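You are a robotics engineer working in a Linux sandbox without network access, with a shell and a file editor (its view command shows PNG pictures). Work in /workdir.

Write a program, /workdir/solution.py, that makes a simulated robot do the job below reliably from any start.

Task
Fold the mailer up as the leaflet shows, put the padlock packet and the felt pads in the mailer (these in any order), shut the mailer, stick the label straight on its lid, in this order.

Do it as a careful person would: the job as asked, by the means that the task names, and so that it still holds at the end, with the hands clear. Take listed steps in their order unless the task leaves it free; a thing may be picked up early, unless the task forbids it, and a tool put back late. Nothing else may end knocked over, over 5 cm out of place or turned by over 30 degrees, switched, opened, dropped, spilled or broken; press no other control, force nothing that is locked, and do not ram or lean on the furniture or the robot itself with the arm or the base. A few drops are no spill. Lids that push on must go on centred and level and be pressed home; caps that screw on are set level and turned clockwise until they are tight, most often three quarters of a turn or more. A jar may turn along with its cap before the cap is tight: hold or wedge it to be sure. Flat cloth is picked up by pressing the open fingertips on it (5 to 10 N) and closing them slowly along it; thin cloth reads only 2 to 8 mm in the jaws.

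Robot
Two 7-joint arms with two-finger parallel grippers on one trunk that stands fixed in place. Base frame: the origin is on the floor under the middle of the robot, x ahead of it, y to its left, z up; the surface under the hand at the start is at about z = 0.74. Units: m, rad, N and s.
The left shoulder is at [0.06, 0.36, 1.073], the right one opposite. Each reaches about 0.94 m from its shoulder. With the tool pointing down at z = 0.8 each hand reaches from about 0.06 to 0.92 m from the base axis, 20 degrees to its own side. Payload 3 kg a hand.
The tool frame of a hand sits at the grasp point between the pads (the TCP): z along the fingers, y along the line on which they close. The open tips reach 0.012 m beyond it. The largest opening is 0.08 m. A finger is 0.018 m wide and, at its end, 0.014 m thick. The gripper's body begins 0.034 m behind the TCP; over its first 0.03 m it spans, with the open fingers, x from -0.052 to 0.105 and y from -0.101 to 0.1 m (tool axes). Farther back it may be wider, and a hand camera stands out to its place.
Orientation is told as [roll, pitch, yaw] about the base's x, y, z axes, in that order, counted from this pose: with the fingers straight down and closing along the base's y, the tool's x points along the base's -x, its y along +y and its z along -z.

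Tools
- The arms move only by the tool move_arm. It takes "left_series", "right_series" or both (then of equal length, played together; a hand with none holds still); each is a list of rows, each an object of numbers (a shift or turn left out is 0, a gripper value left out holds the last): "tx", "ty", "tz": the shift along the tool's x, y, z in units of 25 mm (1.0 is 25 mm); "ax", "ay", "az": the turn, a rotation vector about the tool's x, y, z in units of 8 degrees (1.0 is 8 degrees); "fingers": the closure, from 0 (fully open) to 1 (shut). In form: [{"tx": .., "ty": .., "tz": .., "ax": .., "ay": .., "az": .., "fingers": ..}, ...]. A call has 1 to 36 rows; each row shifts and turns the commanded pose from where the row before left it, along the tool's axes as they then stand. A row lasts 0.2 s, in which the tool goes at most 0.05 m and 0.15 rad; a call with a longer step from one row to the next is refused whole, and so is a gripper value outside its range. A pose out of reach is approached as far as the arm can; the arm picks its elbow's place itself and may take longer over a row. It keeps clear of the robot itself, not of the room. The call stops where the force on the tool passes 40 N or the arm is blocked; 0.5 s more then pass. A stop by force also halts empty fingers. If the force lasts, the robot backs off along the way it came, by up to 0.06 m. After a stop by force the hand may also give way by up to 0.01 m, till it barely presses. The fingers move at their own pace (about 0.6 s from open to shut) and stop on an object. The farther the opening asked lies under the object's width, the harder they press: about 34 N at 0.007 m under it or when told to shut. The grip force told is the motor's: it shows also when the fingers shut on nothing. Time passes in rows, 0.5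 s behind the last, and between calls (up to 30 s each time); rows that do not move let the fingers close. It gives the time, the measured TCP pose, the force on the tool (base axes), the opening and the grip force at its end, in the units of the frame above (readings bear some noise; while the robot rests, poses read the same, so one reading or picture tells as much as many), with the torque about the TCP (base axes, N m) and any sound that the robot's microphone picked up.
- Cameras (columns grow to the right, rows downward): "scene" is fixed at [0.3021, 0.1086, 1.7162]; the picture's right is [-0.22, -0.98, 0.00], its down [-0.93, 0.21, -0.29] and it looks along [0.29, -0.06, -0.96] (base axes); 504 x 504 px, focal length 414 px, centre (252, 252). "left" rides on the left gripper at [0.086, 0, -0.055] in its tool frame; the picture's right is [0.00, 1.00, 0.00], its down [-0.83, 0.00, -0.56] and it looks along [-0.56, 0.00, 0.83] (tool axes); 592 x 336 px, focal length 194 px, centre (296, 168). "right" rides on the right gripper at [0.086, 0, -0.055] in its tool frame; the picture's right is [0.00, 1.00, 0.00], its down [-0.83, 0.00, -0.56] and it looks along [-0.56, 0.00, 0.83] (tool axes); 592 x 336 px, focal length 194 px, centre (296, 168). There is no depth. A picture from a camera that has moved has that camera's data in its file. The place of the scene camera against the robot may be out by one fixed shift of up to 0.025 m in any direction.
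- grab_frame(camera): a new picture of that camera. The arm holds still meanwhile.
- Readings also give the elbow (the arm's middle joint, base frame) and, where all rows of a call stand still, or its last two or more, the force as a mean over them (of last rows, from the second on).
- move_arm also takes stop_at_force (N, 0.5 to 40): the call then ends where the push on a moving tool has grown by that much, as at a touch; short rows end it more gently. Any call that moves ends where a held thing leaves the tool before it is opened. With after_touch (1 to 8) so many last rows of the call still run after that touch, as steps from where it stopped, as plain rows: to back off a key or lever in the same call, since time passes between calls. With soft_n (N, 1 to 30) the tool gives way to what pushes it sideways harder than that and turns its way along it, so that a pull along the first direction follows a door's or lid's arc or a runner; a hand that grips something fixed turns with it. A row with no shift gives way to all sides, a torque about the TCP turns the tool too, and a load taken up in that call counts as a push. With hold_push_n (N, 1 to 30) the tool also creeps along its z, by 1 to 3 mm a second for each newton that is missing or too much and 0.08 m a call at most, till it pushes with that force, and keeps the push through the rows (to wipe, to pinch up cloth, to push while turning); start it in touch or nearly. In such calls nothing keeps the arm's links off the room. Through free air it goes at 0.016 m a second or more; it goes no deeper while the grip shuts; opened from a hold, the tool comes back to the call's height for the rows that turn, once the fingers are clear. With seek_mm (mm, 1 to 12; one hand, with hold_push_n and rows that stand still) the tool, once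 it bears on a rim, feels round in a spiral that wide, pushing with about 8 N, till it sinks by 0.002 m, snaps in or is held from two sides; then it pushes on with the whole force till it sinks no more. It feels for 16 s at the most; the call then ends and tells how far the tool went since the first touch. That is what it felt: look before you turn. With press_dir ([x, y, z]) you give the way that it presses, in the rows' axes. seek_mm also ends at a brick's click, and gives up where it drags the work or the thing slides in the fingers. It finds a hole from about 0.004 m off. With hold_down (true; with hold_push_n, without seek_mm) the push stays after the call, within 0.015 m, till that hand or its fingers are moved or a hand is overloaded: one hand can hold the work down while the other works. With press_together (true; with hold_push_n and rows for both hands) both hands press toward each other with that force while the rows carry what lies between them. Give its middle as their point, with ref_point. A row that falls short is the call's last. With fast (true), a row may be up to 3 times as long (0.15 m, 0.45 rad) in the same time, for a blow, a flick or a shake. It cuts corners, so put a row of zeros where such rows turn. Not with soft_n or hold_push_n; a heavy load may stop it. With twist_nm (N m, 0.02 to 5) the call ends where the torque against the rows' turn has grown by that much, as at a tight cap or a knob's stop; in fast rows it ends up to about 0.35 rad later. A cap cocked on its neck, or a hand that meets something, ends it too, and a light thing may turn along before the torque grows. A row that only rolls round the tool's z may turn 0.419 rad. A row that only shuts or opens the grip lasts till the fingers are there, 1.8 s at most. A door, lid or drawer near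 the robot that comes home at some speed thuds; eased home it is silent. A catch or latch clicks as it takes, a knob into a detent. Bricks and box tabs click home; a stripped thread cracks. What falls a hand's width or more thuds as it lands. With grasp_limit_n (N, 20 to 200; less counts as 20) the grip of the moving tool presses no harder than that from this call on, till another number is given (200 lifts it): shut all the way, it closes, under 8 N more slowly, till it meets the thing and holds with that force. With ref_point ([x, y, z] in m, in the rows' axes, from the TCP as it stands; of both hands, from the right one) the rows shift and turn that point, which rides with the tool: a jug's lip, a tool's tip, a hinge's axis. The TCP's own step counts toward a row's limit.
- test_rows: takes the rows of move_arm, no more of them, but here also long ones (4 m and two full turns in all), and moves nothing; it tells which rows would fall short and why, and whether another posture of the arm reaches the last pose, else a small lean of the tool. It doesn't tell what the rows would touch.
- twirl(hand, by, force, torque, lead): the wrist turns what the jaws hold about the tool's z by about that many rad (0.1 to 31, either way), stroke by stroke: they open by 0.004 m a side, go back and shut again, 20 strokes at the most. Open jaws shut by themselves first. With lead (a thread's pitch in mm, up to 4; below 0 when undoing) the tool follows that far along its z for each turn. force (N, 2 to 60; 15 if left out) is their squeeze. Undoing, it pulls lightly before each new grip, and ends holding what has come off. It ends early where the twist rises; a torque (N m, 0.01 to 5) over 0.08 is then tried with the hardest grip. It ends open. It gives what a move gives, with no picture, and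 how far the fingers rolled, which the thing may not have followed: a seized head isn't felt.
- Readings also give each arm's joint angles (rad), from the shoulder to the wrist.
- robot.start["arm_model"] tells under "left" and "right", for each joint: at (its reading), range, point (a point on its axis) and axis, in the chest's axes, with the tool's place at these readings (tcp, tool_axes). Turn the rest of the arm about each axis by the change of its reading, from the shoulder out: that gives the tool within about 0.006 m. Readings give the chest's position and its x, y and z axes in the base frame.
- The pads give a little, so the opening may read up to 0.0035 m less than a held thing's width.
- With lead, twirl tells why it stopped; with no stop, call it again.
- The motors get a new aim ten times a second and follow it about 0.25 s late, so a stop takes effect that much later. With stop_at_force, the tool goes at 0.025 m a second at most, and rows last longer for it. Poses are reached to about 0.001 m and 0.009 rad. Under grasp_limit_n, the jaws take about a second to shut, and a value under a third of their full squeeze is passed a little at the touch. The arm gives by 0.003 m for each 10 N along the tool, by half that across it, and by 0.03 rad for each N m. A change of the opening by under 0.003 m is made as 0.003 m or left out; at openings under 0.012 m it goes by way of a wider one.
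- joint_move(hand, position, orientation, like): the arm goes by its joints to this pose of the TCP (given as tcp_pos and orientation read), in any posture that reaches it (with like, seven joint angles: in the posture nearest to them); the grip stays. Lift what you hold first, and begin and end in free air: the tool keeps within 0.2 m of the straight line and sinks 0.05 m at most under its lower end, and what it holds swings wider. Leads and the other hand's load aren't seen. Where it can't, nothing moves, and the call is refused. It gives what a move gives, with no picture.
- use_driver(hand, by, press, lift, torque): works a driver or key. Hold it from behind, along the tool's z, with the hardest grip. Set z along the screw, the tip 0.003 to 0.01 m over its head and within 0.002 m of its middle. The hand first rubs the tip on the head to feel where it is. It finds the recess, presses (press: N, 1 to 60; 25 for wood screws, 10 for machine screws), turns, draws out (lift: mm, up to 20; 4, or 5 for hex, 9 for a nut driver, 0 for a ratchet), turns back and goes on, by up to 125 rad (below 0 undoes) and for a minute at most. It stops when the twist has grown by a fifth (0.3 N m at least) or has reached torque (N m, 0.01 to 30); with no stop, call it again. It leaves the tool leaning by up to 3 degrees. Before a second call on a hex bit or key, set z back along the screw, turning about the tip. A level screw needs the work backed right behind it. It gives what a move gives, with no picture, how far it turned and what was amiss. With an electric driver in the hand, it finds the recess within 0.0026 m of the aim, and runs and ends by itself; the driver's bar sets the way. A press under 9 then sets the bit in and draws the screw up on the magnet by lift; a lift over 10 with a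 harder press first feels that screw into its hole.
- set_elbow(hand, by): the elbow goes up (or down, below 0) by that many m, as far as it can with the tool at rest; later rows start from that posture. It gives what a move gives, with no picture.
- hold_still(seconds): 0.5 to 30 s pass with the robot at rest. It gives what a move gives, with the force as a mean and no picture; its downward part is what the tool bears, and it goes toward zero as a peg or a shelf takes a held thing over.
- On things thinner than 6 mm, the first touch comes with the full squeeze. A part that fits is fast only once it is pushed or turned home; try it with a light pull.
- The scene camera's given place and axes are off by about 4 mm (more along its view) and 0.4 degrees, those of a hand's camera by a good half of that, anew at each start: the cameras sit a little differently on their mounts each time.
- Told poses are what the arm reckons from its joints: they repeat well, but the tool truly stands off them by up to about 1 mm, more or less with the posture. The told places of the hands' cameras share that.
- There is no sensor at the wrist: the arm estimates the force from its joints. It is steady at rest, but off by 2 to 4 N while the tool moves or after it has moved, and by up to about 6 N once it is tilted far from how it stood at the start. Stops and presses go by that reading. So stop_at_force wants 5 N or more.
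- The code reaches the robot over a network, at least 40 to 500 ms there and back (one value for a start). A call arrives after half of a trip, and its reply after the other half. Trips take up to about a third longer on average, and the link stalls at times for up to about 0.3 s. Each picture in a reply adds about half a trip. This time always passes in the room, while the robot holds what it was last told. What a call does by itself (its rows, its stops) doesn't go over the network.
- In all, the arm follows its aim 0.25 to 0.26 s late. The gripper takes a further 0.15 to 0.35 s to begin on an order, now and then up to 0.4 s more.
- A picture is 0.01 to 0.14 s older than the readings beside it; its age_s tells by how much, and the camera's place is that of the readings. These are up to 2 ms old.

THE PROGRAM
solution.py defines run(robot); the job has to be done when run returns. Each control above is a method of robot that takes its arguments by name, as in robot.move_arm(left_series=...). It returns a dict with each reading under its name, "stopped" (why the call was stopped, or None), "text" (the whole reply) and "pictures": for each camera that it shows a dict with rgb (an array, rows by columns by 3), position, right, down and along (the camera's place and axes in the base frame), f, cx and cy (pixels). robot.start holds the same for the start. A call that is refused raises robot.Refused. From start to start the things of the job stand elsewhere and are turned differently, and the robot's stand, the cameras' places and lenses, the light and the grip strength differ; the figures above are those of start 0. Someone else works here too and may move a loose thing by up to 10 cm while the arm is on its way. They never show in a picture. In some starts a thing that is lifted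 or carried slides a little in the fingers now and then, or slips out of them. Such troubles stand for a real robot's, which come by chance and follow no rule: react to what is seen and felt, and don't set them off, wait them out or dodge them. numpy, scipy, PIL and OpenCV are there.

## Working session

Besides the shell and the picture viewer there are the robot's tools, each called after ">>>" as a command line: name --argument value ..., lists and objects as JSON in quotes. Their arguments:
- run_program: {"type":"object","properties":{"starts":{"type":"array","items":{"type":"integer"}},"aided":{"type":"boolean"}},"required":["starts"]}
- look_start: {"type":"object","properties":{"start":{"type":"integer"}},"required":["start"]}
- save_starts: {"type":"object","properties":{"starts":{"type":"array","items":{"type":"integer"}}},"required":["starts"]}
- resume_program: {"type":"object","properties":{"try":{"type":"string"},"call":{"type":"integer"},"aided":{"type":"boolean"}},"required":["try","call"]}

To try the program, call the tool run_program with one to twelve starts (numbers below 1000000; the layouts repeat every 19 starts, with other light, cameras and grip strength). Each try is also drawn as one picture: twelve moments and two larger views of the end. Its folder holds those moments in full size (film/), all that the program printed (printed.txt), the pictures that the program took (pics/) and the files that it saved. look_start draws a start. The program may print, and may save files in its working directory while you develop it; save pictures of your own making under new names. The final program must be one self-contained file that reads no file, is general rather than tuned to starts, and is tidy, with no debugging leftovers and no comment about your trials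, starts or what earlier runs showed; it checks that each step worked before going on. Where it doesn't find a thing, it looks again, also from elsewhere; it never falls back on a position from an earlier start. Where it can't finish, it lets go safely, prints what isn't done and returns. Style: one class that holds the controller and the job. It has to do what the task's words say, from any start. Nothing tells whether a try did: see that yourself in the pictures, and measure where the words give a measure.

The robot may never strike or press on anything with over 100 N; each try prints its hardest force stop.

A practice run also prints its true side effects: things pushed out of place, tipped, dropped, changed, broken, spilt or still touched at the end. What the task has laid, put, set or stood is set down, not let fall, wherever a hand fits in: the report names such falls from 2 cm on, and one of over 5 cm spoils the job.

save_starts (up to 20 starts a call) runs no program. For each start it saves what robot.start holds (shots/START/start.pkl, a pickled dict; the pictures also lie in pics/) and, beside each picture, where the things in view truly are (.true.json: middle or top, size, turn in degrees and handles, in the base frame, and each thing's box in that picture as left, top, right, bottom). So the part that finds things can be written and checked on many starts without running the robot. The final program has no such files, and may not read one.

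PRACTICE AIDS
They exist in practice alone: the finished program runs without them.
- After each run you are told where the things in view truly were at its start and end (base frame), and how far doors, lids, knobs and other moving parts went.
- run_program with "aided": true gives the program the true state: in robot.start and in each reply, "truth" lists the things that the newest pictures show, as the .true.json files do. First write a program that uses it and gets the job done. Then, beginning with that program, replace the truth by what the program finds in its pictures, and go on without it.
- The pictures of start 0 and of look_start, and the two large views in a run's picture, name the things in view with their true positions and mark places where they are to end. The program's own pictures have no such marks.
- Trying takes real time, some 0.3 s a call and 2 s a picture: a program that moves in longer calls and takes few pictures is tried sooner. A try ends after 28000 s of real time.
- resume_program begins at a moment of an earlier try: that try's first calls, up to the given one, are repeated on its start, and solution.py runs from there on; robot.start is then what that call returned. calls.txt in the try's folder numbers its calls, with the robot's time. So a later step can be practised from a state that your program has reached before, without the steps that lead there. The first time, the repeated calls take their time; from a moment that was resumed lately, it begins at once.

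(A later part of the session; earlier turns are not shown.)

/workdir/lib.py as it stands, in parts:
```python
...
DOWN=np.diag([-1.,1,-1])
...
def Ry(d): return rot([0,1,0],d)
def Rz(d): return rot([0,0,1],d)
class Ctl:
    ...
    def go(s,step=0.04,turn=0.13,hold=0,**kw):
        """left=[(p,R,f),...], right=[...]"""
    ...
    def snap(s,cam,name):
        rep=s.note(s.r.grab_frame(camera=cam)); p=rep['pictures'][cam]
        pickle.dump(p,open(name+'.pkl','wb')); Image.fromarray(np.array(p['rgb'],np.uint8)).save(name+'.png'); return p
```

>>> run_program --starts '[14]' --aided true

```text
start 14: the program ran to its end; ended at 8 s after 8 calls; force stops 0; side effects: none; picture: runs/002_start14/film.png
truly, at the start (base frame, m): mailer middle [0.485, -0.03, 0.741], turned -91.0 degrees; padlock packet middle [0.571, 0.37, 0.765], turned -161.0 degrees; mailer inside top [0.489, -0.03, 0.743], turned -91.0 degrees; felt pads middle [0.598, 0.274, 0.763], turned -170.0 degrees; address label middle [0.606, -0.434, 0.815], turned -88.0 degrees; mailer left inner wall middle [0.49, 0.169, 0.741], turned to 0.0 degrees (shut 90.0, open 0.0); mailer left wall top middle [0.489, 0.135, 0.741], turned to 0.0 degrees (shut 90.0, open 0.0); order board middle [0.585, 0.322, 0.747], turned -165.0 degrees; mailer left outer wall middle [0.488, 0.1, 0.741], turned to -0.0 degrees (shut 90.0, open 0.0); mailer left back ear middle [0.577, 0.089, 0.741], turned to 0.0 degrees (shut 90.0, open 0.0); mailer right lid wing middle [0.662, -0.145, 0.741], turned to 0.0 degrees (shut 90.0, open 0.0); mailer right back ear middle [0.571, -0.153, 0.741], turned to 0.0 degrees (shut 90.0, open 0.0); mailer right wall top middle [0.481, -0.195, 0.741], turned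 to 0.0 degrees (shut 90.0, open 0.0); mailer right inner wall middle [0.48, -0.229, 0.741], turned to 0.0 degrees (shut 90.0, open 0.0); mailer left front ear middle [0.399, 0.093, 0.741], turned to -0.0 degrees (shut 90.0, open 0.0); mailer left lid wing middle [0.668, 0.076, 0.741], turned to 0.0 degrees (shut 90.0, open 0.0)
truly, at the end (base frame, m): mailer middle [0.485, -0.03, 0.741], turned -91.0 degrees; padlock packet middle [0.571, 0.37, 0.765], turned -161.0 degrees; mailer inside top [0.489, -0.03, 0.743], turned -91.0 degrees; felt pads middle [0.598, 0.274, 0.763], turned -170.0 degrees; address label middle [0.606, -0.434, 0.815], turned -88.0 degrees; mailer right lid wing middle [0.662, -0.145, 0.741], turned to 0.0 degrees (shut 90.0, open 0.0); mailer right back ear middle [0.571, -0.153, 0.741], turned to 0.0 degrees (shut 90.0, open 0.0); mailer left back ear middle [0.577, 0.089, 0.741], turned to 0.0 degrees (shut 90.0, open 0.0); mailer left outer wall middle [0.488, 0.1, 0.741], turned to -0.0 degrees (shut 90.0, open 0.0); label feeder middle [0.646, -0.432, 0.777], turned -88.0 degrees; mailer back wall middle [0.576, -0.032, 0.741], turned to -0.0 degrees (shut 90.0, open 0.0); mailer right inner wall middle [0.48, -0.229, 0.741], turned to 0.0 degrees (shut 90.0, open 0.0); mailer left wall top middle [0.489, 0.135, 0.741], turned to 0.0 degrees (shut 90.0, open 0.0); mailer right wall top middle [0.481, -0.195, 0.741], turned to 0.0 degrees (shut 90.0, open 0.0); mailer left lid wing middle [0.668, 0.076, 0.741], turned to 0.0 degrees (shut 90.0, open 0.0); mailer right outer wall middle [0.482, -0.16, 0.741], turned to -0.0 degrees (shut 90.0, open 0.0)
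truly, parts that move: mailer left inner wall turns from 90 (shut) to 0 (open) degrees: 0 at the start, 0 to 0 on the way, 0 at the end; mailer left wall top turns from 90 (shut) to 0 (open) degrees: 0 at the start, 0 to 0 on the way, 0 at the end; mailer left outer wall turns from 90 (shut) to 0 (open) degrees: -0 at the start, -0 to -0 on the way, -0 at the end; mailer left back ear turns from 90 (shut) to 0 (open) degrees: 0 at the start, 0 to 0 on the way, 0 at the end; mailer right lid wing turns from 90 (shut) to 0 (open) degrees: 0 at the start, 0 to 0 on the way, 0 at the end; mailer right back ear turns from 90 (shut) to 0 (open) degrees: 0 at the start, 0 to 0 on the way, 0 at the end; mailer right wall top turns from 90 (shut) to 0 (open) degrees: 0 at the start, 0 to 0 on the way, 0 at the end; mailer right inner wall turns from 90 (shut) to 0 (open) degrees: 0 at the start, 0 to 0 on the way, 0 at the end
s', 'axis': [-1.0, 0.02, 0.0], 'pivot': [0.481, -0.191, 0.741], 'now': 0.0, 'shut_open': [90.0, 0.0]}, {'name': 'mailer right inner wall', 'centre': [0.48, -0.229, 0.741], 'handles': [[0.479, -0.252, 0.741]], 'moves': 'turns', 'axis': [-1.0, 0.02, 0.0], 'pivot': [0.481, -0.198, 0.741], 'now': 0.0, 'shut_open': [90.0, 0.0]}, {'name': 'mailer left front ear', 'centre': [0.399, 0.093, 0.741], 'handles': [[0.403, 0.114, 0.741]], 'moves': 'turns', 'axis': [1.0, -0.02, 0.0], 'pivot': [0.396, 0.067, 0.741], 'now': -0.0, 'shut_open': [90.0, 0.0]}, {'name': 'mailer left lid wing', 'centre': [0.668, 0.076, 0.741], 'handles': [[0.68, 0.098, 0.741]], 'moves': 'turns', 'axis': [1.0, -0.02, 0.0], 'pivot': [0.665, 0.052, 0.741], 'now': 0.0, 'shut_open': [90.0, 0.0]}]
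['Refused', 'start']
1.8367114067077637 time: 1.4
left_tcp_pos: [0.5501, 0.2506, 1.0007]
left_orientation: [0.0, 0.0, -0.002]
left_ft_force: [-1.4, -1.8, 0.6]
left_wrist_torque: [0.2, 0.0, 0.04]
left_finger_gap: 0.08
left_grip_force: 0.0
left_joint angles: [0.131, -0.045, 0.087, 2.32, 0.007, 0.869, 0.215]
left_elbow: [0.1261, 0.344, 1.3921]
right_tcp_pos: [0.6996, -0.0996, 1.0002]
right_orientation: [0.002, -0.347, -0.004]
right_ft_force: [0.2, -3.3, 0.2]
right_wrist_torque: [0.22, -0.05, -0.09]
right_finger_gap: 0.08
right_grip_force: 0.1
right_joint angles: [0.319, 0.363, 0.087, 1.866, -0.288, 0.611, 0.611]
right_elbow: [0.237, -0.294, 1.3389]
left joints allow a turn about the tool's z of: [3.84, -1.745]
right joints allow a turn about the tool's z of: [1.571, -4.538]
chest position: [-0.0003, -0.0001, 1.073]
chest axes: [[1.0, 0.0001, 0.0001], [-0.0001, 1.0, 0.0001], [-0.0001, -0.0001, 1.0]] dict_keys(['stopped', 'text', 'time', 'left_tcp_pos', 'left_orientation', 'left_ft_force', 'left_wrist_torque', 'left_finger_gap', 'left_grip_force', 'left_joint angles', 'left_elbow', 'right_tcp_pos', 'right_orientation', 'right_ft_force', 'right_wrist_torque', 'right_finger_gap', 'right_grip_force', 'right_joint angles', 'right_elbow', "left joints allow a turn about the tool's z of", "right joints allow a turn about the tool's z of", 'chest position', 'chest axes', 'truth', 'pictures']) dict_keys([])
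1.0098989009857178 taken dict_keys(['stopped', 'text', 'taken', 'truth', 'pictures'])
taken {'left': (array([0.55, 0.05, 0.92]), array([[-1.,  0.,  0.],
       [ 0.,  1.,  0.],
       [ 0.,  0., -1.]])), 'right': (array([ 0.63, -0.26,  0.87]), array([[-1.,  0.,  0.],
       [ 0.,  1.,  0.],
       [ 0.,  0., -1.]]))}
```

View /workdir/runs/002_start14/film.png

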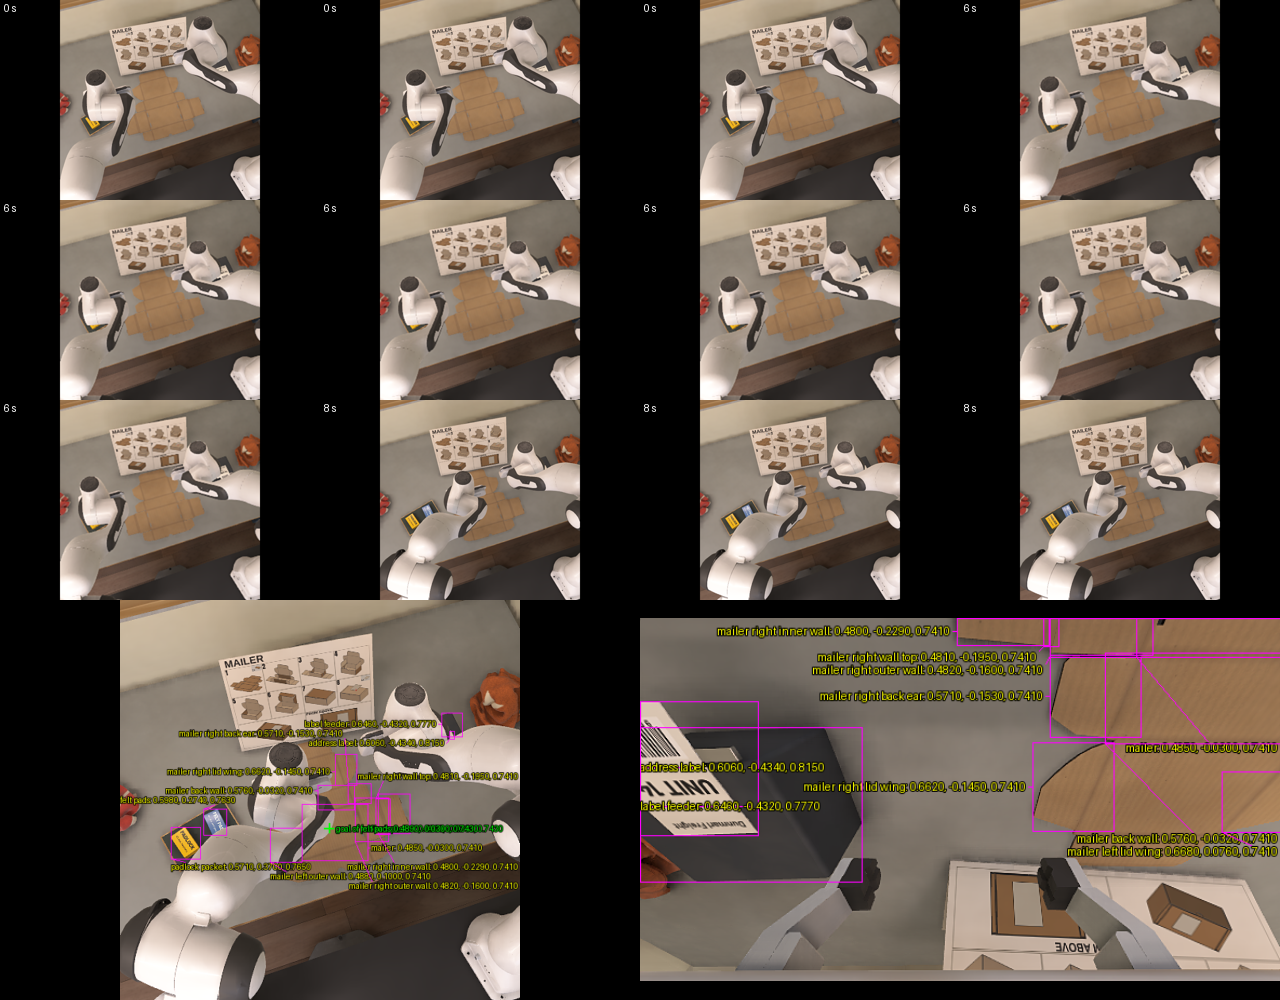

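```bash
cd /workdir; cat > sheet.py <<'E'
import sys
from PIL import Image, ImageDraw
# usage: sheet.py out cols scale files...
out,cols,sc=sys.argv[1],int(sys.argv[2]),float(sys.argv[3]); fs=sys.argv[4:]
ims=[Image.open(f).convert('RGB') for f in fs]
ims=[i.resize((int(i.width*sc),int(i.height*sc)),Image.LANCZOS) for i in ims]
w=max(i.width for i in ims);h=max(i.height for i in ims)
W=Image.new('RGB',(w*cols,h*((len(ims)+cols-1)//cols)))
for k,i in enumerate(ims):
    W.paste(i,(w*(k%cols),h*(k//cols))); ImageDraw.Draw(W).text((w*(k%cols)+3,h*(k//cols)+3),fs[k].split('/')[-1],fill=(0,255,255))
W.save(out)
E
R=runs/002_start14; python3 sheet.py v/a.png 2 1.4 $R/leaf1.png $R/leaf2.png $R/feeder.png $R/blank.png
```

```text
(no output)
```

View /workdir/v/a.png

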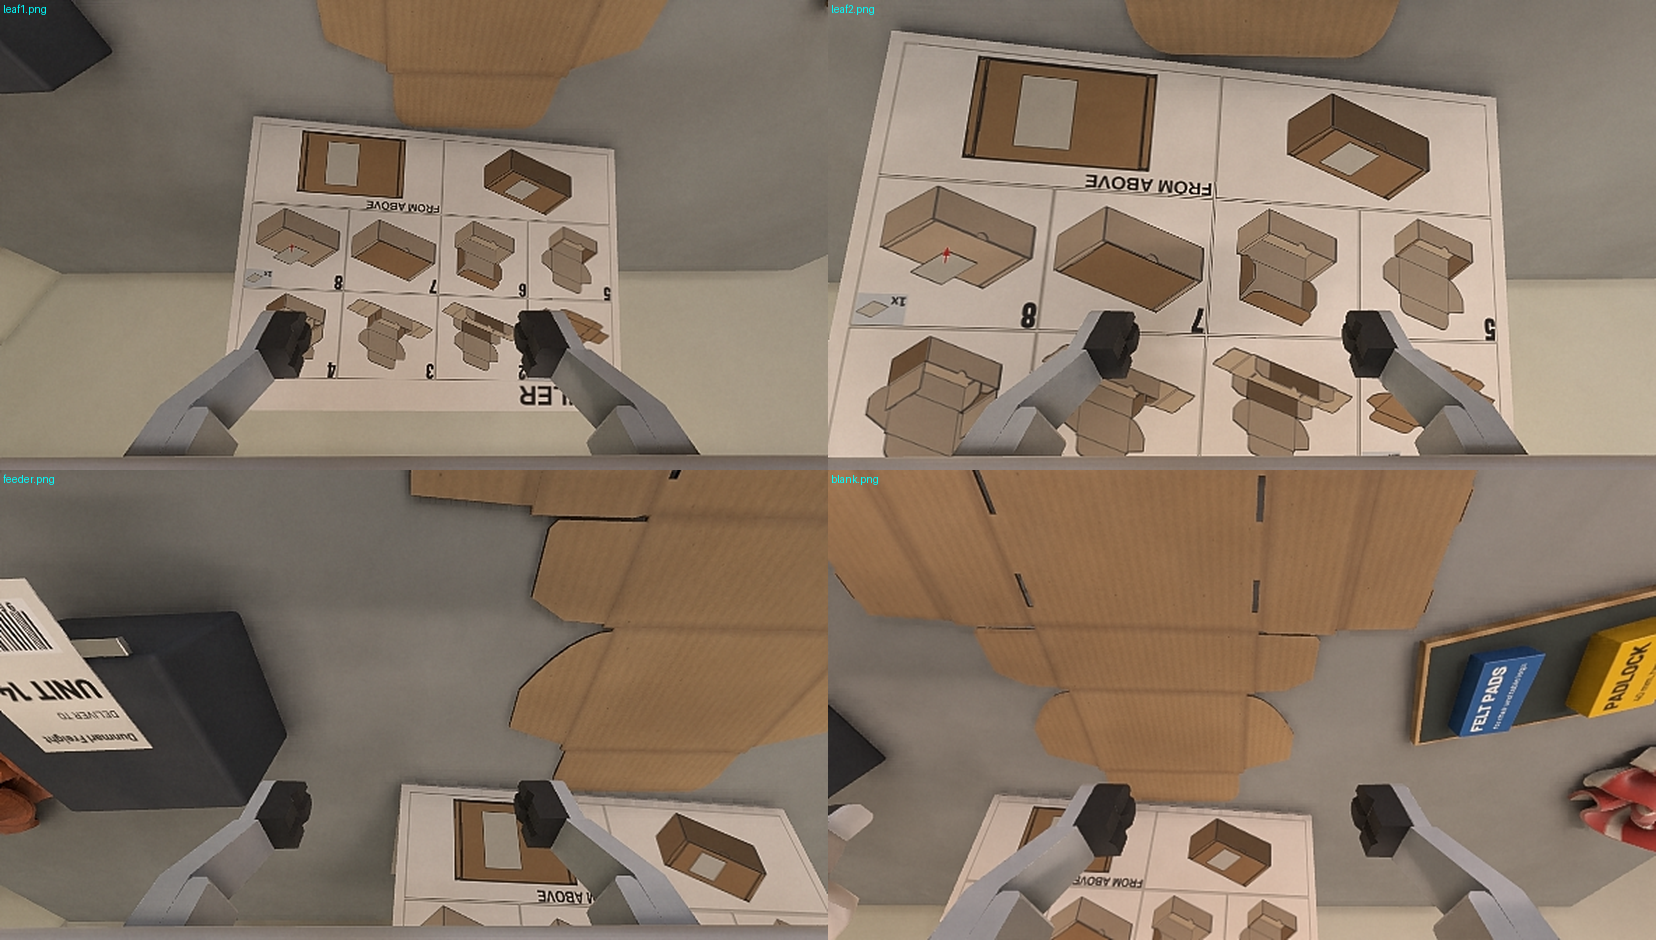

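```bash
cd /workdir; cat >> lib.py <<'E'
def frame(z,x):
    z=np.array(z,float);z/=np.linalg.norm(z);x=np.array(x,float);x=x-z*(x@z);x/=np.linalg.norm(x)
    return np.c_[x,np.cross(z,x),z]
CAMP=np.array([0.086,0,-0.055]); CAMA=np.array([-0.563,0,0.8265]); CAMD=np.array([-0.8265,0,-0.563])
def lookat(eye,target,down):
    a=np.array(target,float)-eye; a/=np.linalg.norm(a); d=np.array(down,float); d=d-a*(d@a); d/=np.linalg.norm(d)
    r=np.cross(d,a)
    R=np.c_[r,d,a]@np.c_[[0,1,0],CAMD,CAMA].T
    R=Rot.from_matrix(R).as_matrix()
    return np.array(eye)-R@CAMP,R
def proj(p,X):
    X=np.atleast_2d(X)-p['position']; z=X@np.array(p['along'])
    return np.c_[p['cx']+p['f']*(X@np.array(p['right']))/z,p['cy']+p['f']*(X@np.array(p['down']))/z]
def ray(p,uv):
    uv=np.atleast_2d(uv).astype(float)
    return np.array(p['along'])+np.outer((uv[:,0]-p['cx'])/p['f'],p['right'])+np.outer((uv[:,1]-p['cy'])/p['f'],p['down'])
def onplane(p,uv,z):
    d=ray(p,uv); return p['position']+d*((z-p['position'][2])/d[:,2])[:,None]
E
cat > solution.py <<'E'
import sys,time; sys.path.insert(0,'/workdir')
from lib import *
def run(robot):
    c=Ctl(robot)
    L=np.array([0.5,0.12,0.95])
    c.go(left=[(L,DOWN)],right=[([0.55,-0.25,1.0],DOWN)])
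    # right hand pointing toward +y, camera on top
    R=frame([0,1,-0.15],[0,0,1])
    c.go(right=[([0.5,-0.2,1.0],Rz(90)@DOWN),([0.5,-0.15,0.92],R)])
    print(c.last['text'])
    c.snap('right','g1'); c.snap('scene','s1')
    c.go(left=[(L,Rz(-90)@DOWN)]);print(c.last['text']); c.snap('right','g2')
    c.go(right=[([0.5,-0.0,0.92],R)],left=[(L+[0,0,0.04],None)]);print(c.last['text']);c.snap('right','g3')
    c.go(right=[([0.5,0.06,0.885],R)],left=[(L+[0,0,0.0],None)]);print(c.last['text']);c.snap('right','g4')
    c.go(left=[(None,None,1)],hold=4);print(c.last['text']);c.snap('right','g5')
    c.go(right=[([0.5,-0.05,0.88],R)]);
    c.go(left=[(L,Rz(0)@DOWN,1)]);print(c.last['text']); c.snap('right','g6')
    c.go(right=[([0.5,0.06,0.87],R)]);print(c.last['text']); c.snap('right','g7')
    c.go(right=[([0.5,-0.1,0.90],R)]);
    c.go(left=[(L+[0,0,0.15],Rz(0)@DOWN,1)]);print(c.last['text']); c.snap('right','g8')
E
```

```text
(no output)
```

>>> run_program --starts '[14]'

```text
start 14: the program ran to its end; ended at 31 s after 21 calls; force stops 0; side effects: none; picture: runs/003_start14/film.png
truly, at the start (base frame, m): mailer middle [0.485, -0.03, 0.741], turned -91.0 degrees; padlock packet middle [0.571, 0.37, 0.765], turned -161.0 degrees; mailer inside top [0.489, -0.03, 0.743], turned -91.0 degrees; felt pads middle [0.598, 0.274, 0.763], turned -170.0 degrees; address label middle [0.606, -0.434, 0.815], turned -88.0 degrees; mailer left inner wall middle [0.49, 0.169, 0.741], turned to 0.0 degrees (shut 90.0, open 0.0); mailer left wall top middle [0.489, 0.135, 0.741], turned to 0.0 degrees (shut 90.0, open 0.0); order board middle [0.585, 0.322, 0.747], turned -165.0 degrees; mailer left outer wall middle [0.488, 0.1, 0.741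], turned to -0.0 degrees (shut 90.0, open 0.0); mailer left back ear middle [0.577, 0.089, 0.741], turned to 0.0 degrees (shut 90.0, open 0.0); mailer right lid wing middle [0.662, -0.145, 0.741], turned to 0.0 degrees (shut 90.0, open 0.0); mailer right back ear middle [0.571, -0.153, 0.741], turned to 0.0 degrees (shut 90.0, open 0.0); mailer right wall top middle [0.481, -0.195, 0.741], turned to 0.0 degrees (shut 90.0, open 0.0); mailer right inner wall middle [0.48, -0.229, 0.741], turned to 0.0 degrees (shut 90.0, open 0.0); mailer left front ear middle [0.399, 0.093, 0.741], turned to -0.0 degrees (shut 90.0, open 0.0); mailer left lid wing middle [0.668, 0.076, 0.741], turned to 0.0 degrees (shut 90.0, open 0.0)
truly, at the end (base frame, m): mailer middle [0.485, -0.03, 0.741], turned -91.0 degrees; padlock packet middle [0.571, 0.37, 0.765], turned -161.0 degrees; mailer inside top [0.489, -0.03, 0.743], turned -91.0 degrees; felt pads middle [0.598, 0.274, 0.763], turned -170.0 degrees; mailer right outer wall middle [0.482, -0.16, 0.741], turned to -0.0 degrees (shut 90.0, open 0.0); mailer right back ear middle [0.571, -0.153, 0.741], turned to 0.0 degrees (shut 90.0, open 0.0); mailer right wall top middle [0.481, -0.195, 0.741], turned to 0.0 degrees (shut 90.0, open 0.0); mailer back wall middle [0.576, -0.032, 0.741], turned to -0.0 degrees (shut 90.0, open 0.0); mailer right front ear middle [0.393, -0.149, 0.741], turned to -0.0 degrees (shut 90.0, open 0.0); mailer front wall middle [0.395, -0.028, 0.741], turned to 0.0 degrees (shut 90.0, open 0.0); mailer right inner wall middle [0.48, -0.229, 0.741], turned to 0.0 degrees (shut 90.0, open 0.0); mailer right lid wing middle [0.662, -0.145, 0.741], turned to 0.0 degrees (shut 90.0, open 0.0); mailer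 lid middle [0.664, -0.035, 0.741], turned to -0.0 degrees (shut 90.0, open 0.0); mailer left outer wall middle [0.488, 0.1, 0.741], turned to -0.0 degrees (shut 90.0, open 0.0); mailer left back ear middle [0.577, 0.089, 0.741], turned to 0.0 degrees (shut 90.0, open 0.0); mailer left front ear middle [0.399, 0.093, 0.741], turned to -0.0 degrees (shut 90.0, open 0.0)
truly, parts that move: mailer left inner wall turns from 90 (shut) to 0 (open) degrees: 0 at the start, 0 to 0 on the way, 0 at the end; mailer left wall top turns from 90 (shut) to 0 (open) degrees: 0 at the start, 0 to 0 on the way, 0 at the end; mailer left outer wall turns from 90 (shut) to 0 (open) degrees: -0 at the start, -0 to -0 on the way, -0 at the end; mailer left back ear turns from 90 (shut) to 0 (open) degrees: 0 at the start, 0 to 0 on the way, 0 at the end; mailer right lid wing turns from 90 (shut) to 0 (open) degrees: 0 at the start, 0 to 0 on the way, 0 at the end; mailer right back ear turns from 90 (shut) to 0 (open) degrees: 0 at the start, 0 to 0 on the way, 0 at the end; mailer right wall top turns from 90 (shut) to 0 (open) degrees: 0 at the start, 0 to 0 on the way, 0 at the end; mailer right inner wall turns from 90 (shut) to 0 (open) degrees: 0 at the start, 0 to 0 on the way, 0 at the end
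e tool's z of: [2.443, -3.142]
chest position: [-0.0001, -0.0, 1.073]
chest axes: [[1.0, 0.0, 0.0], [0.0, 1.0, 0.0], [0.0, 0.0, 1.0]]
time: 25.1
left_tcp_pos: [0.4999, 0.1204, 0.9505]
left_orientation: [-0.002, 0.0, 0.004]
left_ft_force: [-1.5, -0.2, 1.0]
left_wrist_torque: [0.02, -0.08, -0.08]
left_finger_gap: 0.0
left_grip_force: 17.6
left_joint angles: [0.26, 0.035, 0.237, 2.368, -0.01, 0.737, 0.51]
left_elbow: [0.143, 0.318, 1.3859]
right_tcp_pos: [0.5001, -0.0495, 0.8802]
right_orientation: [-0.007, 1.422, -1.58]
right_ft_force: [0.2, 1.2, -0.3]
right_wrist_torque: [0.17, 0.22, -0.12]
right_finger_gap: 0.08
right_grip_force: 0.1
right_joint angles: [0.194, 0.452, 0.087, 2.327, 1.765, 1.299, 0.354]
right_elbow: [0.266, -0.3118, 1.3209]
left joints allow a turn about the tool's z of: [4.014, -1.571]
chest position: [-0.0001, -0.0, 1.073]
chest axes: [[1.0, 0.0, 0.0], [0.0, 1.0, 0.0], [0.0, 0.0, 1.0]]
time: 26.7
left_tcp_pos: [0.4999, 0.1204, 0.9504]
left_orientation: [-0.002, 0.0, -0.002]
left_ft_force: [-1.1, -0.1, 0.5]
left_wrist_torque: [-0.04, -0.04, 0.01]
left_finger_gap: 0.0
left_grip_force: 17.4
left_joint angles: [0.26, 0.035, 0.237, 2.368, -0.01, 0.737, 0.504]
left_elbow: [0.143, 0.318, 1.3859]
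right_tcp_pos: [0.5001, 0.0597, 0.8693]
right_orientation: [-0.015, 1.422, -1.588]
right_ft_force: [1.1, 1.5, 0.1]
right_wrist_torque: [0.32, -0.01, 0.13]
right_finger_gap: 0.08
right_grip_force: 0.0
right_joint angles: [0.318, 0.564, 0.199, 2.168, 1.934, 1.15, 0.354]
right_elbow: [0.28, -0.2711, 1.297]
right joints allow a turn about the tool's z of: [1.745, -4.014]
chest position: [0.0, -0.0001, 1.073]
chest axes: [[1.0, 0.0, -0.0001], [0.0, 1.0, 0.0001], [0.0001, -0.0001, 1.0]]
time: 30.2
left_tcp_pos: [0.4996, 0.1201, 1.1011]
left_orientation: [-0.002, -0.002, -0.002]
left_ft_force: [-0.4, -0.2, -0.1]
left_wrist_torque: [-0.15, -0.23, 0.08]
left_finger_gap: 0.0
left_grip_force: 17.1
left_joint angles: [0.258, -0.168, 0.23, 2.178, 0.044, 1.124, 0.464]
left_elbow: [0.0809, 0.3351, 1.3979]
right_tcp_pos: [0.5, -0.0991, 0.9002]
right_orientation: [-0.009, 1.423, -1.581]
right_ft_force: [1.5, 1.3, -1.2]
right_wrist_torque: [0.3, 0.12, 0.11]
right_finger_gap: 0.08
right_grip_force: 0.0
right_joint angles: [0.134, 0.374, 0.033, 2.386, 1.665, 1.36, 0.386]
right_elbow: [0.2499, -0.3319, 1.3371]
left joints allow a turn about the tool's z of: [4.189, -1.571]
chest position: [-0.0001, -0.0, 1.073]
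chest axes: [[1.0, 0.0, 0.0], [0.0, 1.0, 0.0], [0.0, 0.0, 1.0]]
```

```bash
cd /workdir; R=runs/003_start14; python3 sheet.py v/a.png 3 1.05 $R/g[1-8].png; python3 -c "
from PIL import Image
R='runs/003_start14/'
W=Image.new('RGB',(1500,800))
for k,n in enumerate(['g4','g5','g7']):
    W.paste(Image.open(R+n+'.png').crop((196,0,396,320)).resize((500,800),Image.LANCZOS),(500*k,0))
W.save('v/b.png')"
```

```text
(no output)
```

View /workdir/v/a.png

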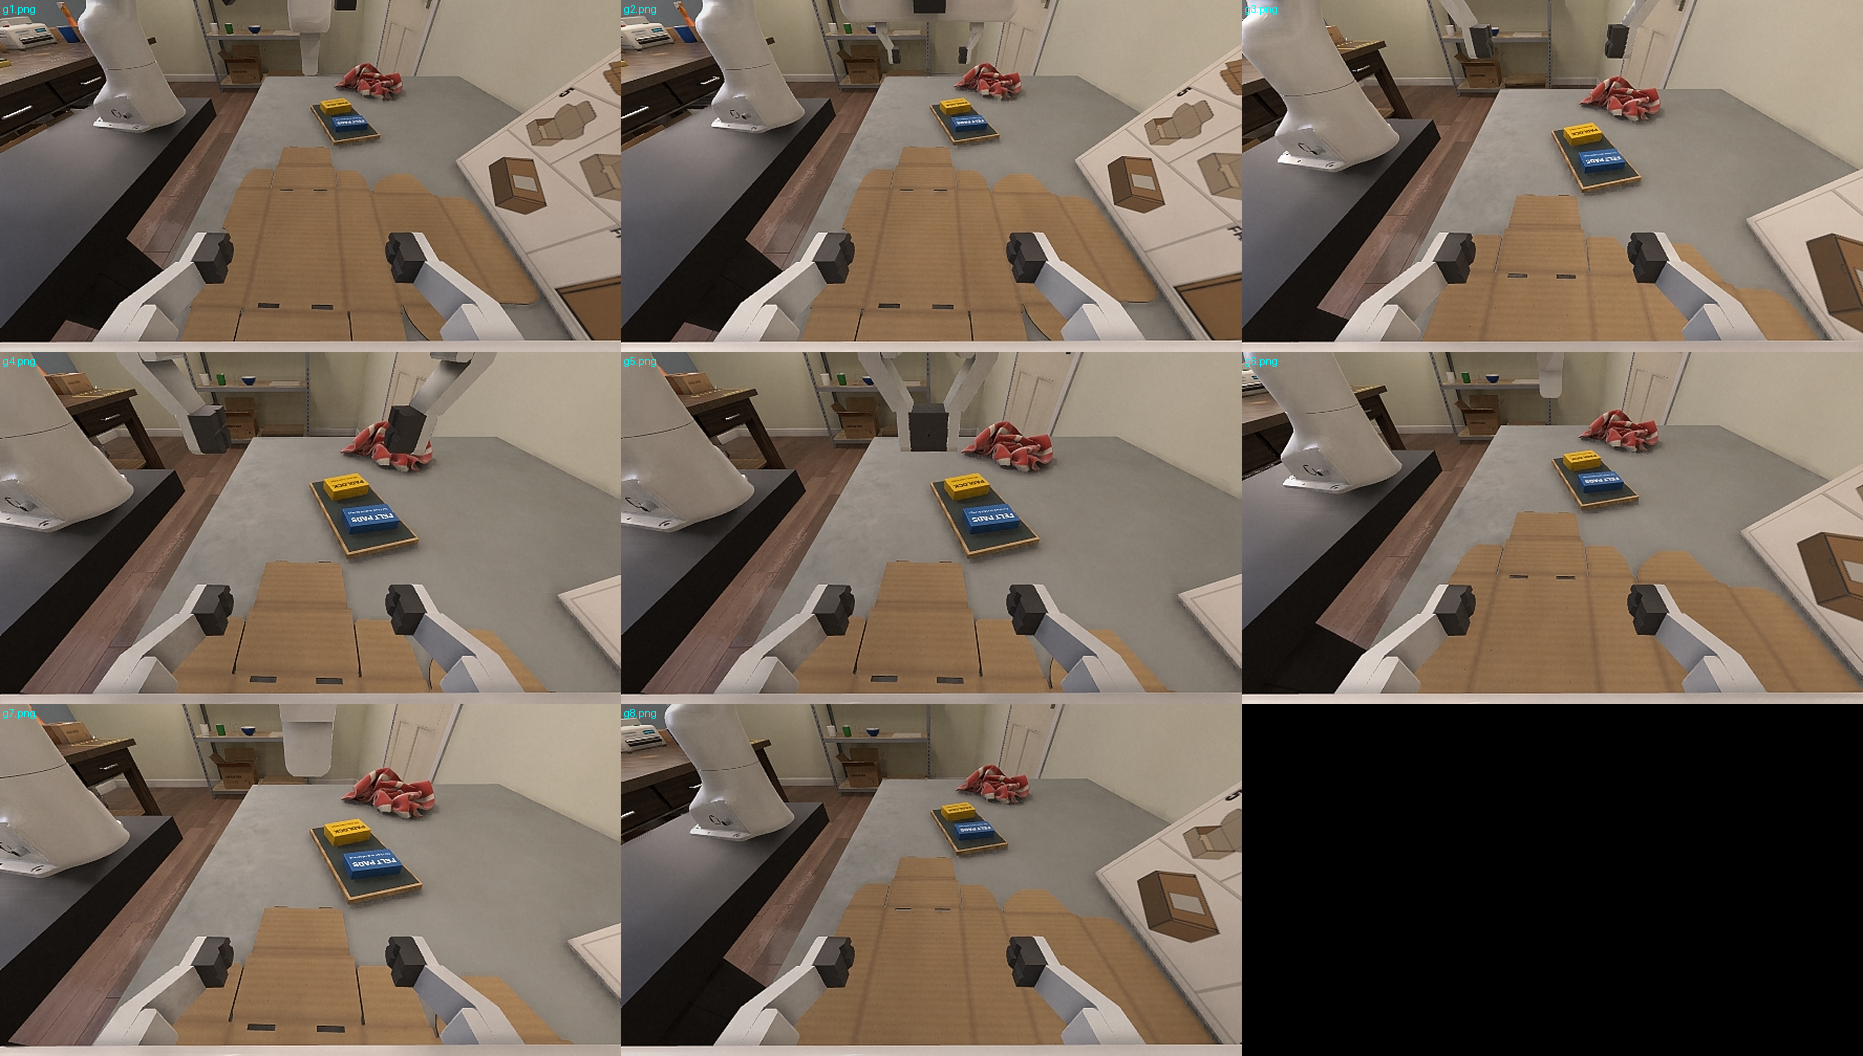

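```bash
cd /workdir; cat > solution.py <<'E'
import sys,time; sys.path.insert(0,'/workdir')
from lib import *
def run(robot):
    c=Ctl(robot)
    L=np.array([0.5,0.12,1.0])
    log=open('log.txt','w')
    def shot(n):
        log.write(n+' '+str(c.last['left_tcp_pos'])+str(c.last['left_orientation'])+'\n'); c.snap('right',n)
    c.go(left=[(L,DOWN)],right=[([0.55,-0.25,1.0],DOWN)])
    c.go(right=[([0.5,-0.2,1.0],Rz(90)@DOWN),lookat([0.5,-0.2,1.08],[0.5,0.12,1.03],[0,0,-1])])
    shot('g1')
    c.go(left=[(L,Rz(-90)@DOWN)]); shot('g2')
    c.go(left=[(L,Rz(90)@DOWN)]); shot('g3')
    c.go(right=[lookat([0.5,-0.02,1.02],[0.5,0.12,1.02],[0,0,-1])]); shot('g4')
    c.go(left=[(None,None,1)],hold=4); shot('g5')
    c.go(right=[lookat([0.5,-0.12,1.04],[0.5,0.12,1.04],[0,0,-1])]);
    c.go(left=[(L,DOWN)]); shot('g6')
    c.go(right=[lookat([0.5,-0.3,1.04],[0.5,0.12,1.04],[0,0,-1])]);
    c.go(left=[(L+[0,0,0.1],DOWN)]); shot('g7')
    c.go(right=[([0.5,-0.2,1.0],Rz(90)@DOWN),([0.45,-0.4,0.95],DOWN),([0.45,-0.43,0.85],Ry(-20)@DOWN)]); shot('g8')
    c.go(right=[([0.5,-0.43,0.80],Ry(-45)@DOWN)]); shot('g9')
E
```

```text
(no output)
```

>>> run_program --starts '[14]'

```text
start 14: the program ran to its end; ended at 50 s after 23 calls; force stops 0; side effects: none; picture: runs/004_start14/film.png
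truly, at the start (base frame, m): mailer middle [0.485, -0.03, 0.741], turned -91.0 degrees; padlock packet middle [0.571, 0.37, 0.765], turned -161.0 degrees; mailer inside top [0.489, -0.03, 0.743], turned -91.0 degrees; felt pads middle [0.598, 0.274, 0.763], turned -170.0 degrees; address label middle [0.606, -0.434, 0.815], turned -88.0 degrees; mailer left inner wall middle [0.49, 0.169, 0.741], turned to 0.0 degrees (shut 90.0, open 0.0); mailer left wall top middle [0.489, 0.135, 0.741], turned to 0.0 degrees (shut 90.0, open 0.0); order board middle [0.585, 0.322, 0.747], turned -165.0 degrees; mailer left outer wall middle [0.488, 0.1, 0.741], turned to -0.0 degrees (shut 90.0, open 0.0); mailer left back ear middle [0.577, 0.089, 0.741], turned to 0.0 degrees (shut 90.0, open 0.0); mailer right lid wing middle [0.662, -0.145, 0.741], turned to 0.0 degrees (shut 90.0, open 0.0); mailer right back ear middle [0.571, -0.153, 0.741], turned to 0.0 degrees (shut 90.0, open 0.0); mailer right wall top middle [0.481, -0.195, 0.741], turned to 0.0 degrees (shut 90.0, open 0.0); mailer right inner wall middle [0.48, -0.229, 0.741], turned to 0.0 degrees (shut 90.0, open 0.0); mailer left front ear middle [0.399, 0.093, 0.741], turned to -0.0 degrees (shut 90.0, open 0.0); mailer left lid wing middle [0.668, 0.076, 0.741], turned to 0.0 degrees (shut 90.0, open 0.0)
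truly, at the end (base frame, m): mailer middle [0.485, -0.03, 0.741], turned -91.0 degrees; padlock packet middle [0.571, 0.37, 0.765], turned -161.0 degrees; mailer inside top [0.489, -0.03, 0.743], turned -91.0 degrees; felt pads middle [0.598, 0.274, 0.763], turned -170.0 degrees; address label middle [0.606, -0.434, 0.815], turned -88.0 degrees; label feeder middle [0.646, -0.432, 0.777], turned -88.0 degrees; mailer right inner wall middle [0.48, -0.229, 0.741], turned to 0.0 degrees (shut 90.0, open 0.0); mailer right wall top middle [0.481, -0.195, 0.741], turned to 0.0 degrees (shut 90.0, open 0.0); mailer right outer wall middle [0.482, -0.16, 0.741], turned to -0.0 degrees (shut 90.0, open 0.0); mailer right back ear middle [0.571, -0.153, 0.741], turned to 0.0 degrees (shut 90.0, open 0.0); mailer right front ear middle [0.393, -0.149, 0.741], turned to -0.0 degrees (shut 90.0, open 0.0); orange t-shirt middle [0.721, -0.671, 0.772], its own corners (two of the hem, then the upper outer ends) [[0.636, -0.685, 0.742], [0.713, -0.667, 0.741], [0.769, -0.769, 0.741], [0.664, -0.597, 0.741]], the middle of its top edge [0.811, -0.699, 0.742], 20% lying open; mailer right lid wing middle [0.662, -0.145, 0.741], turned to 0.0 degrees (shut 90.0, open 0.0); mailer left wall top middle [0.489, 0.135, 0.741], turned to 0.0 degrees (shut 90.0, open 0.0); mailer left outer wall middle [0.488, 0.1, 0.741], turned to -0.0 degrees (shut 90.0, open 0.0); mailer left inner wall middle [0.49, 0.169, 0.741], turned to 0.0 degrees (shut 90.0, open 0.0)
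truly, parts that move: mailer left inner wall turns from 90 (shut) to 0 (open) degrees: 0 at the start, 0 to 0 on the way, 0 at the end; mailer left wall top turns from 90 (shut) to 0 (open) degrees: 0 at the start, 0 to 0 on the way, 0 at the end; mailer left outer wall turns from 90 (shut) to 0 (open) degrees: -0 at the start, -0 to -0 on the way, -0 at the end; mailer left back ear turns from 90 (shut) to 0 (open) degrees: 0 at the start, 0 to 0 on the way, 0 at the end; mailer right lid wing turns from 90 (shut) to 0 (open) degrees: 0 at the start, 0 to 0 on the way, 0 at the end; mailer right back ear turns from 90 (shut) to 0 (open) degrees: 0 at the start, 0 to 0 on the way, 0 at the end; mailer right wall top turns from 90 (shut) to 0 (open) degrees: 0 at the start, 0 to 0 on the way, 0 at the end; mailer right inner wall turns from 90 (shut) to 0 (open) degrees: 0 at the start, 0 to 0 on the way, 0 at the end
```

```bash
cd /workdir; R=$(ls -d runs/* | tail -1); python3 sheet.py v/a.png 3 1.05 $R/g[1-9].png; cat $R/log.txt
```

```text
g1 [0.5004, 0.1211, 1.0004][0.0, 0.0, 0.0]
g2 [0.5002, 0.1199, 1.0002][-0.003, 0.002, -1.567]
g3 [0.4999, 0.1203, 1.0][0.0, 0.002, 1.574]
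g4 [0.4999, 0.1199, 1.0][0.0, 0.001, 1.569]
g5 [0.4999, 0.1201, 1.0][0.0, 0.001, 1.569]
g6 [0.4998, 0.1199, 1.0][0.0, 0.0, -0.002]
g7 [0.5003, 0.1201, 1.1009][0.0, -0.002, 0.0]
g8 [0.4995, 0.1197, 1.1003][0.0, -0.002, 0.0]
g9 [0.4996, 0.12, 1.1001][0.0, 0.0, 0.0]
```

View /workdir/v/a.png

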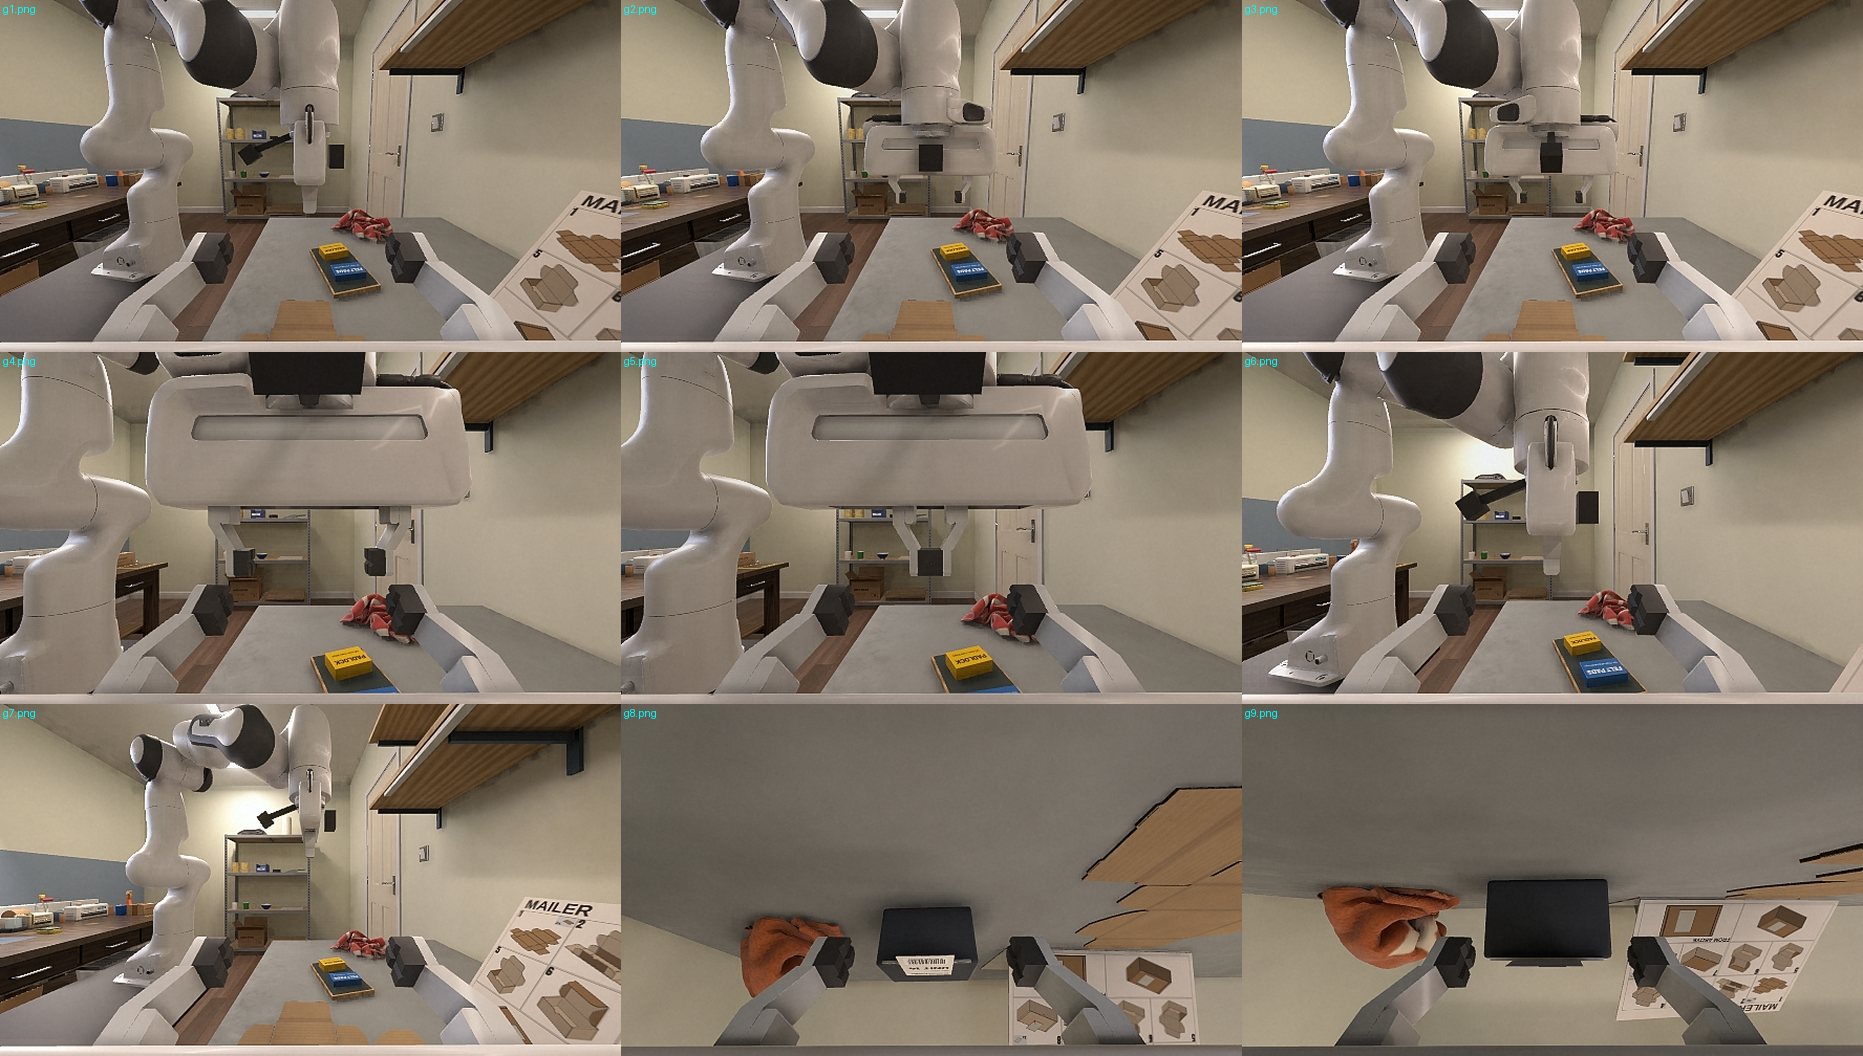

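```bash
cd /workdir; cat > ortho.py <<'E'
from lib import *
import cv2
def ortho(p,o,a,b,ra,rb,res,grid=0.01,lab=True):
    """plane through o with axes a (right), b (up)"""
    A=np.arange(ra[0],ra[1],res);B=np.arange(rb[1],rb[0],-res)
    AA,BB=np.meshgrid(A,B)
    X=np.array(o)+AA.reshape(-1,1)*np.array(a)+BB.reshape(-1,1)*np.array(b)
    uv=proj(p,X).reshape(len(B),len(A),2).astype(np.float32)-0.5
    im=cv2.remap(np.array(p['rgb'],np.uint8),uv[...,0],uv[...,1],cv2.INTER_CUBIC)
    if grid:
        ov=im.copy()
        for g in np.arange(np.ceil(ra[0]/grid),ra[1]/grid):
            x=int(round((g*grid-ra[0])/res)); cv2.line(ov,(x,0),(x,len(B)),(0,255,255),1); cv2.putText(im,'%d'%round(g*grid*1000),(x+2,10),0,0.33,(255,255,0))
        for g in np.arange(np.ceil(rb[0]/grid),rb[1]/grid):
            y=int(round((rb[1]-g*grid)/res)); cv2.line(ov,(0,y),(len(A),y),(0,255,255),1); cv2.putText(im,'%d'%round(g*grid*1000),(0,y-2),0,0.33,(255,255,0))
        im=cv2.addWeighted(im,0.75,ov,0.25,0)
    return im
E
python3 -c "
from ortho import *
R='runs/004_start14/'
L=[0.5,0.12,1.0]
a=ortho(pickle.load(open(R+'g5.pkl','rb')),[0.5,0.12-0.009,1.0],[1,0,0],[0,0,1],(-0.05,0.05),(-0.02,0.06),0.00014)
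b=ortho(pickle.load(open(R+'g6.pkl','rb')),L,[1,0,0],[0,0,1],(-0.12,0.07),(-0.02,0.18),0.00035)
h=min(len(a),len(b));Image.fromarray(np.hstack([a[:h],b[:h]])).save('v/a.png')
"
```

```text
(no output)
```

View /workdir/v/a.png

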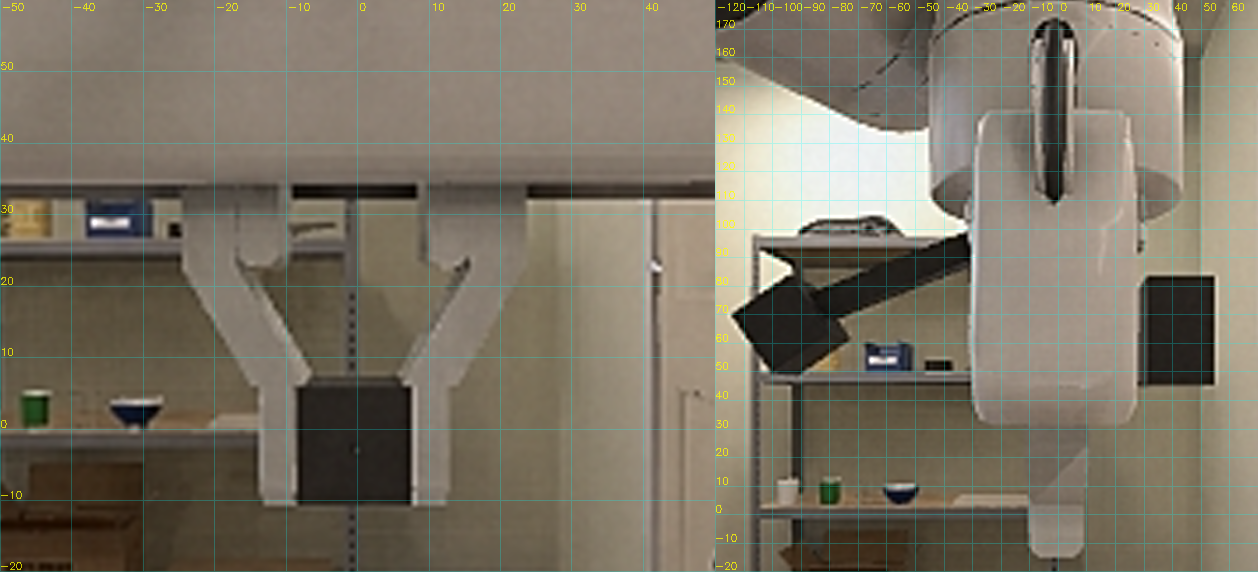

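```bash
cd /workdir; cat > solution.py <<'E'
import sys,time; sys.path.insert(0,'/workdir')
from lib import *
def run(robot):
    c=Ctl(robot)
    c.go(left=[([0.45,0.45,1.05],DOWN)],right=[([0.55,-0.3,1.0],DOWN)])
    for k,(x,y,z) in enumerate([(0.55,-0.03,1.05),(0.43,-0.17,0.90),(0.55,-0.17,0.90),(0.69,-0.12,0.90)]):
        c.go(right=[lookat([x,y,z],[x,y,0.74],[1,0,0])]); c.snap('right','t%d'%k)
E
```

```text
(no output)
```

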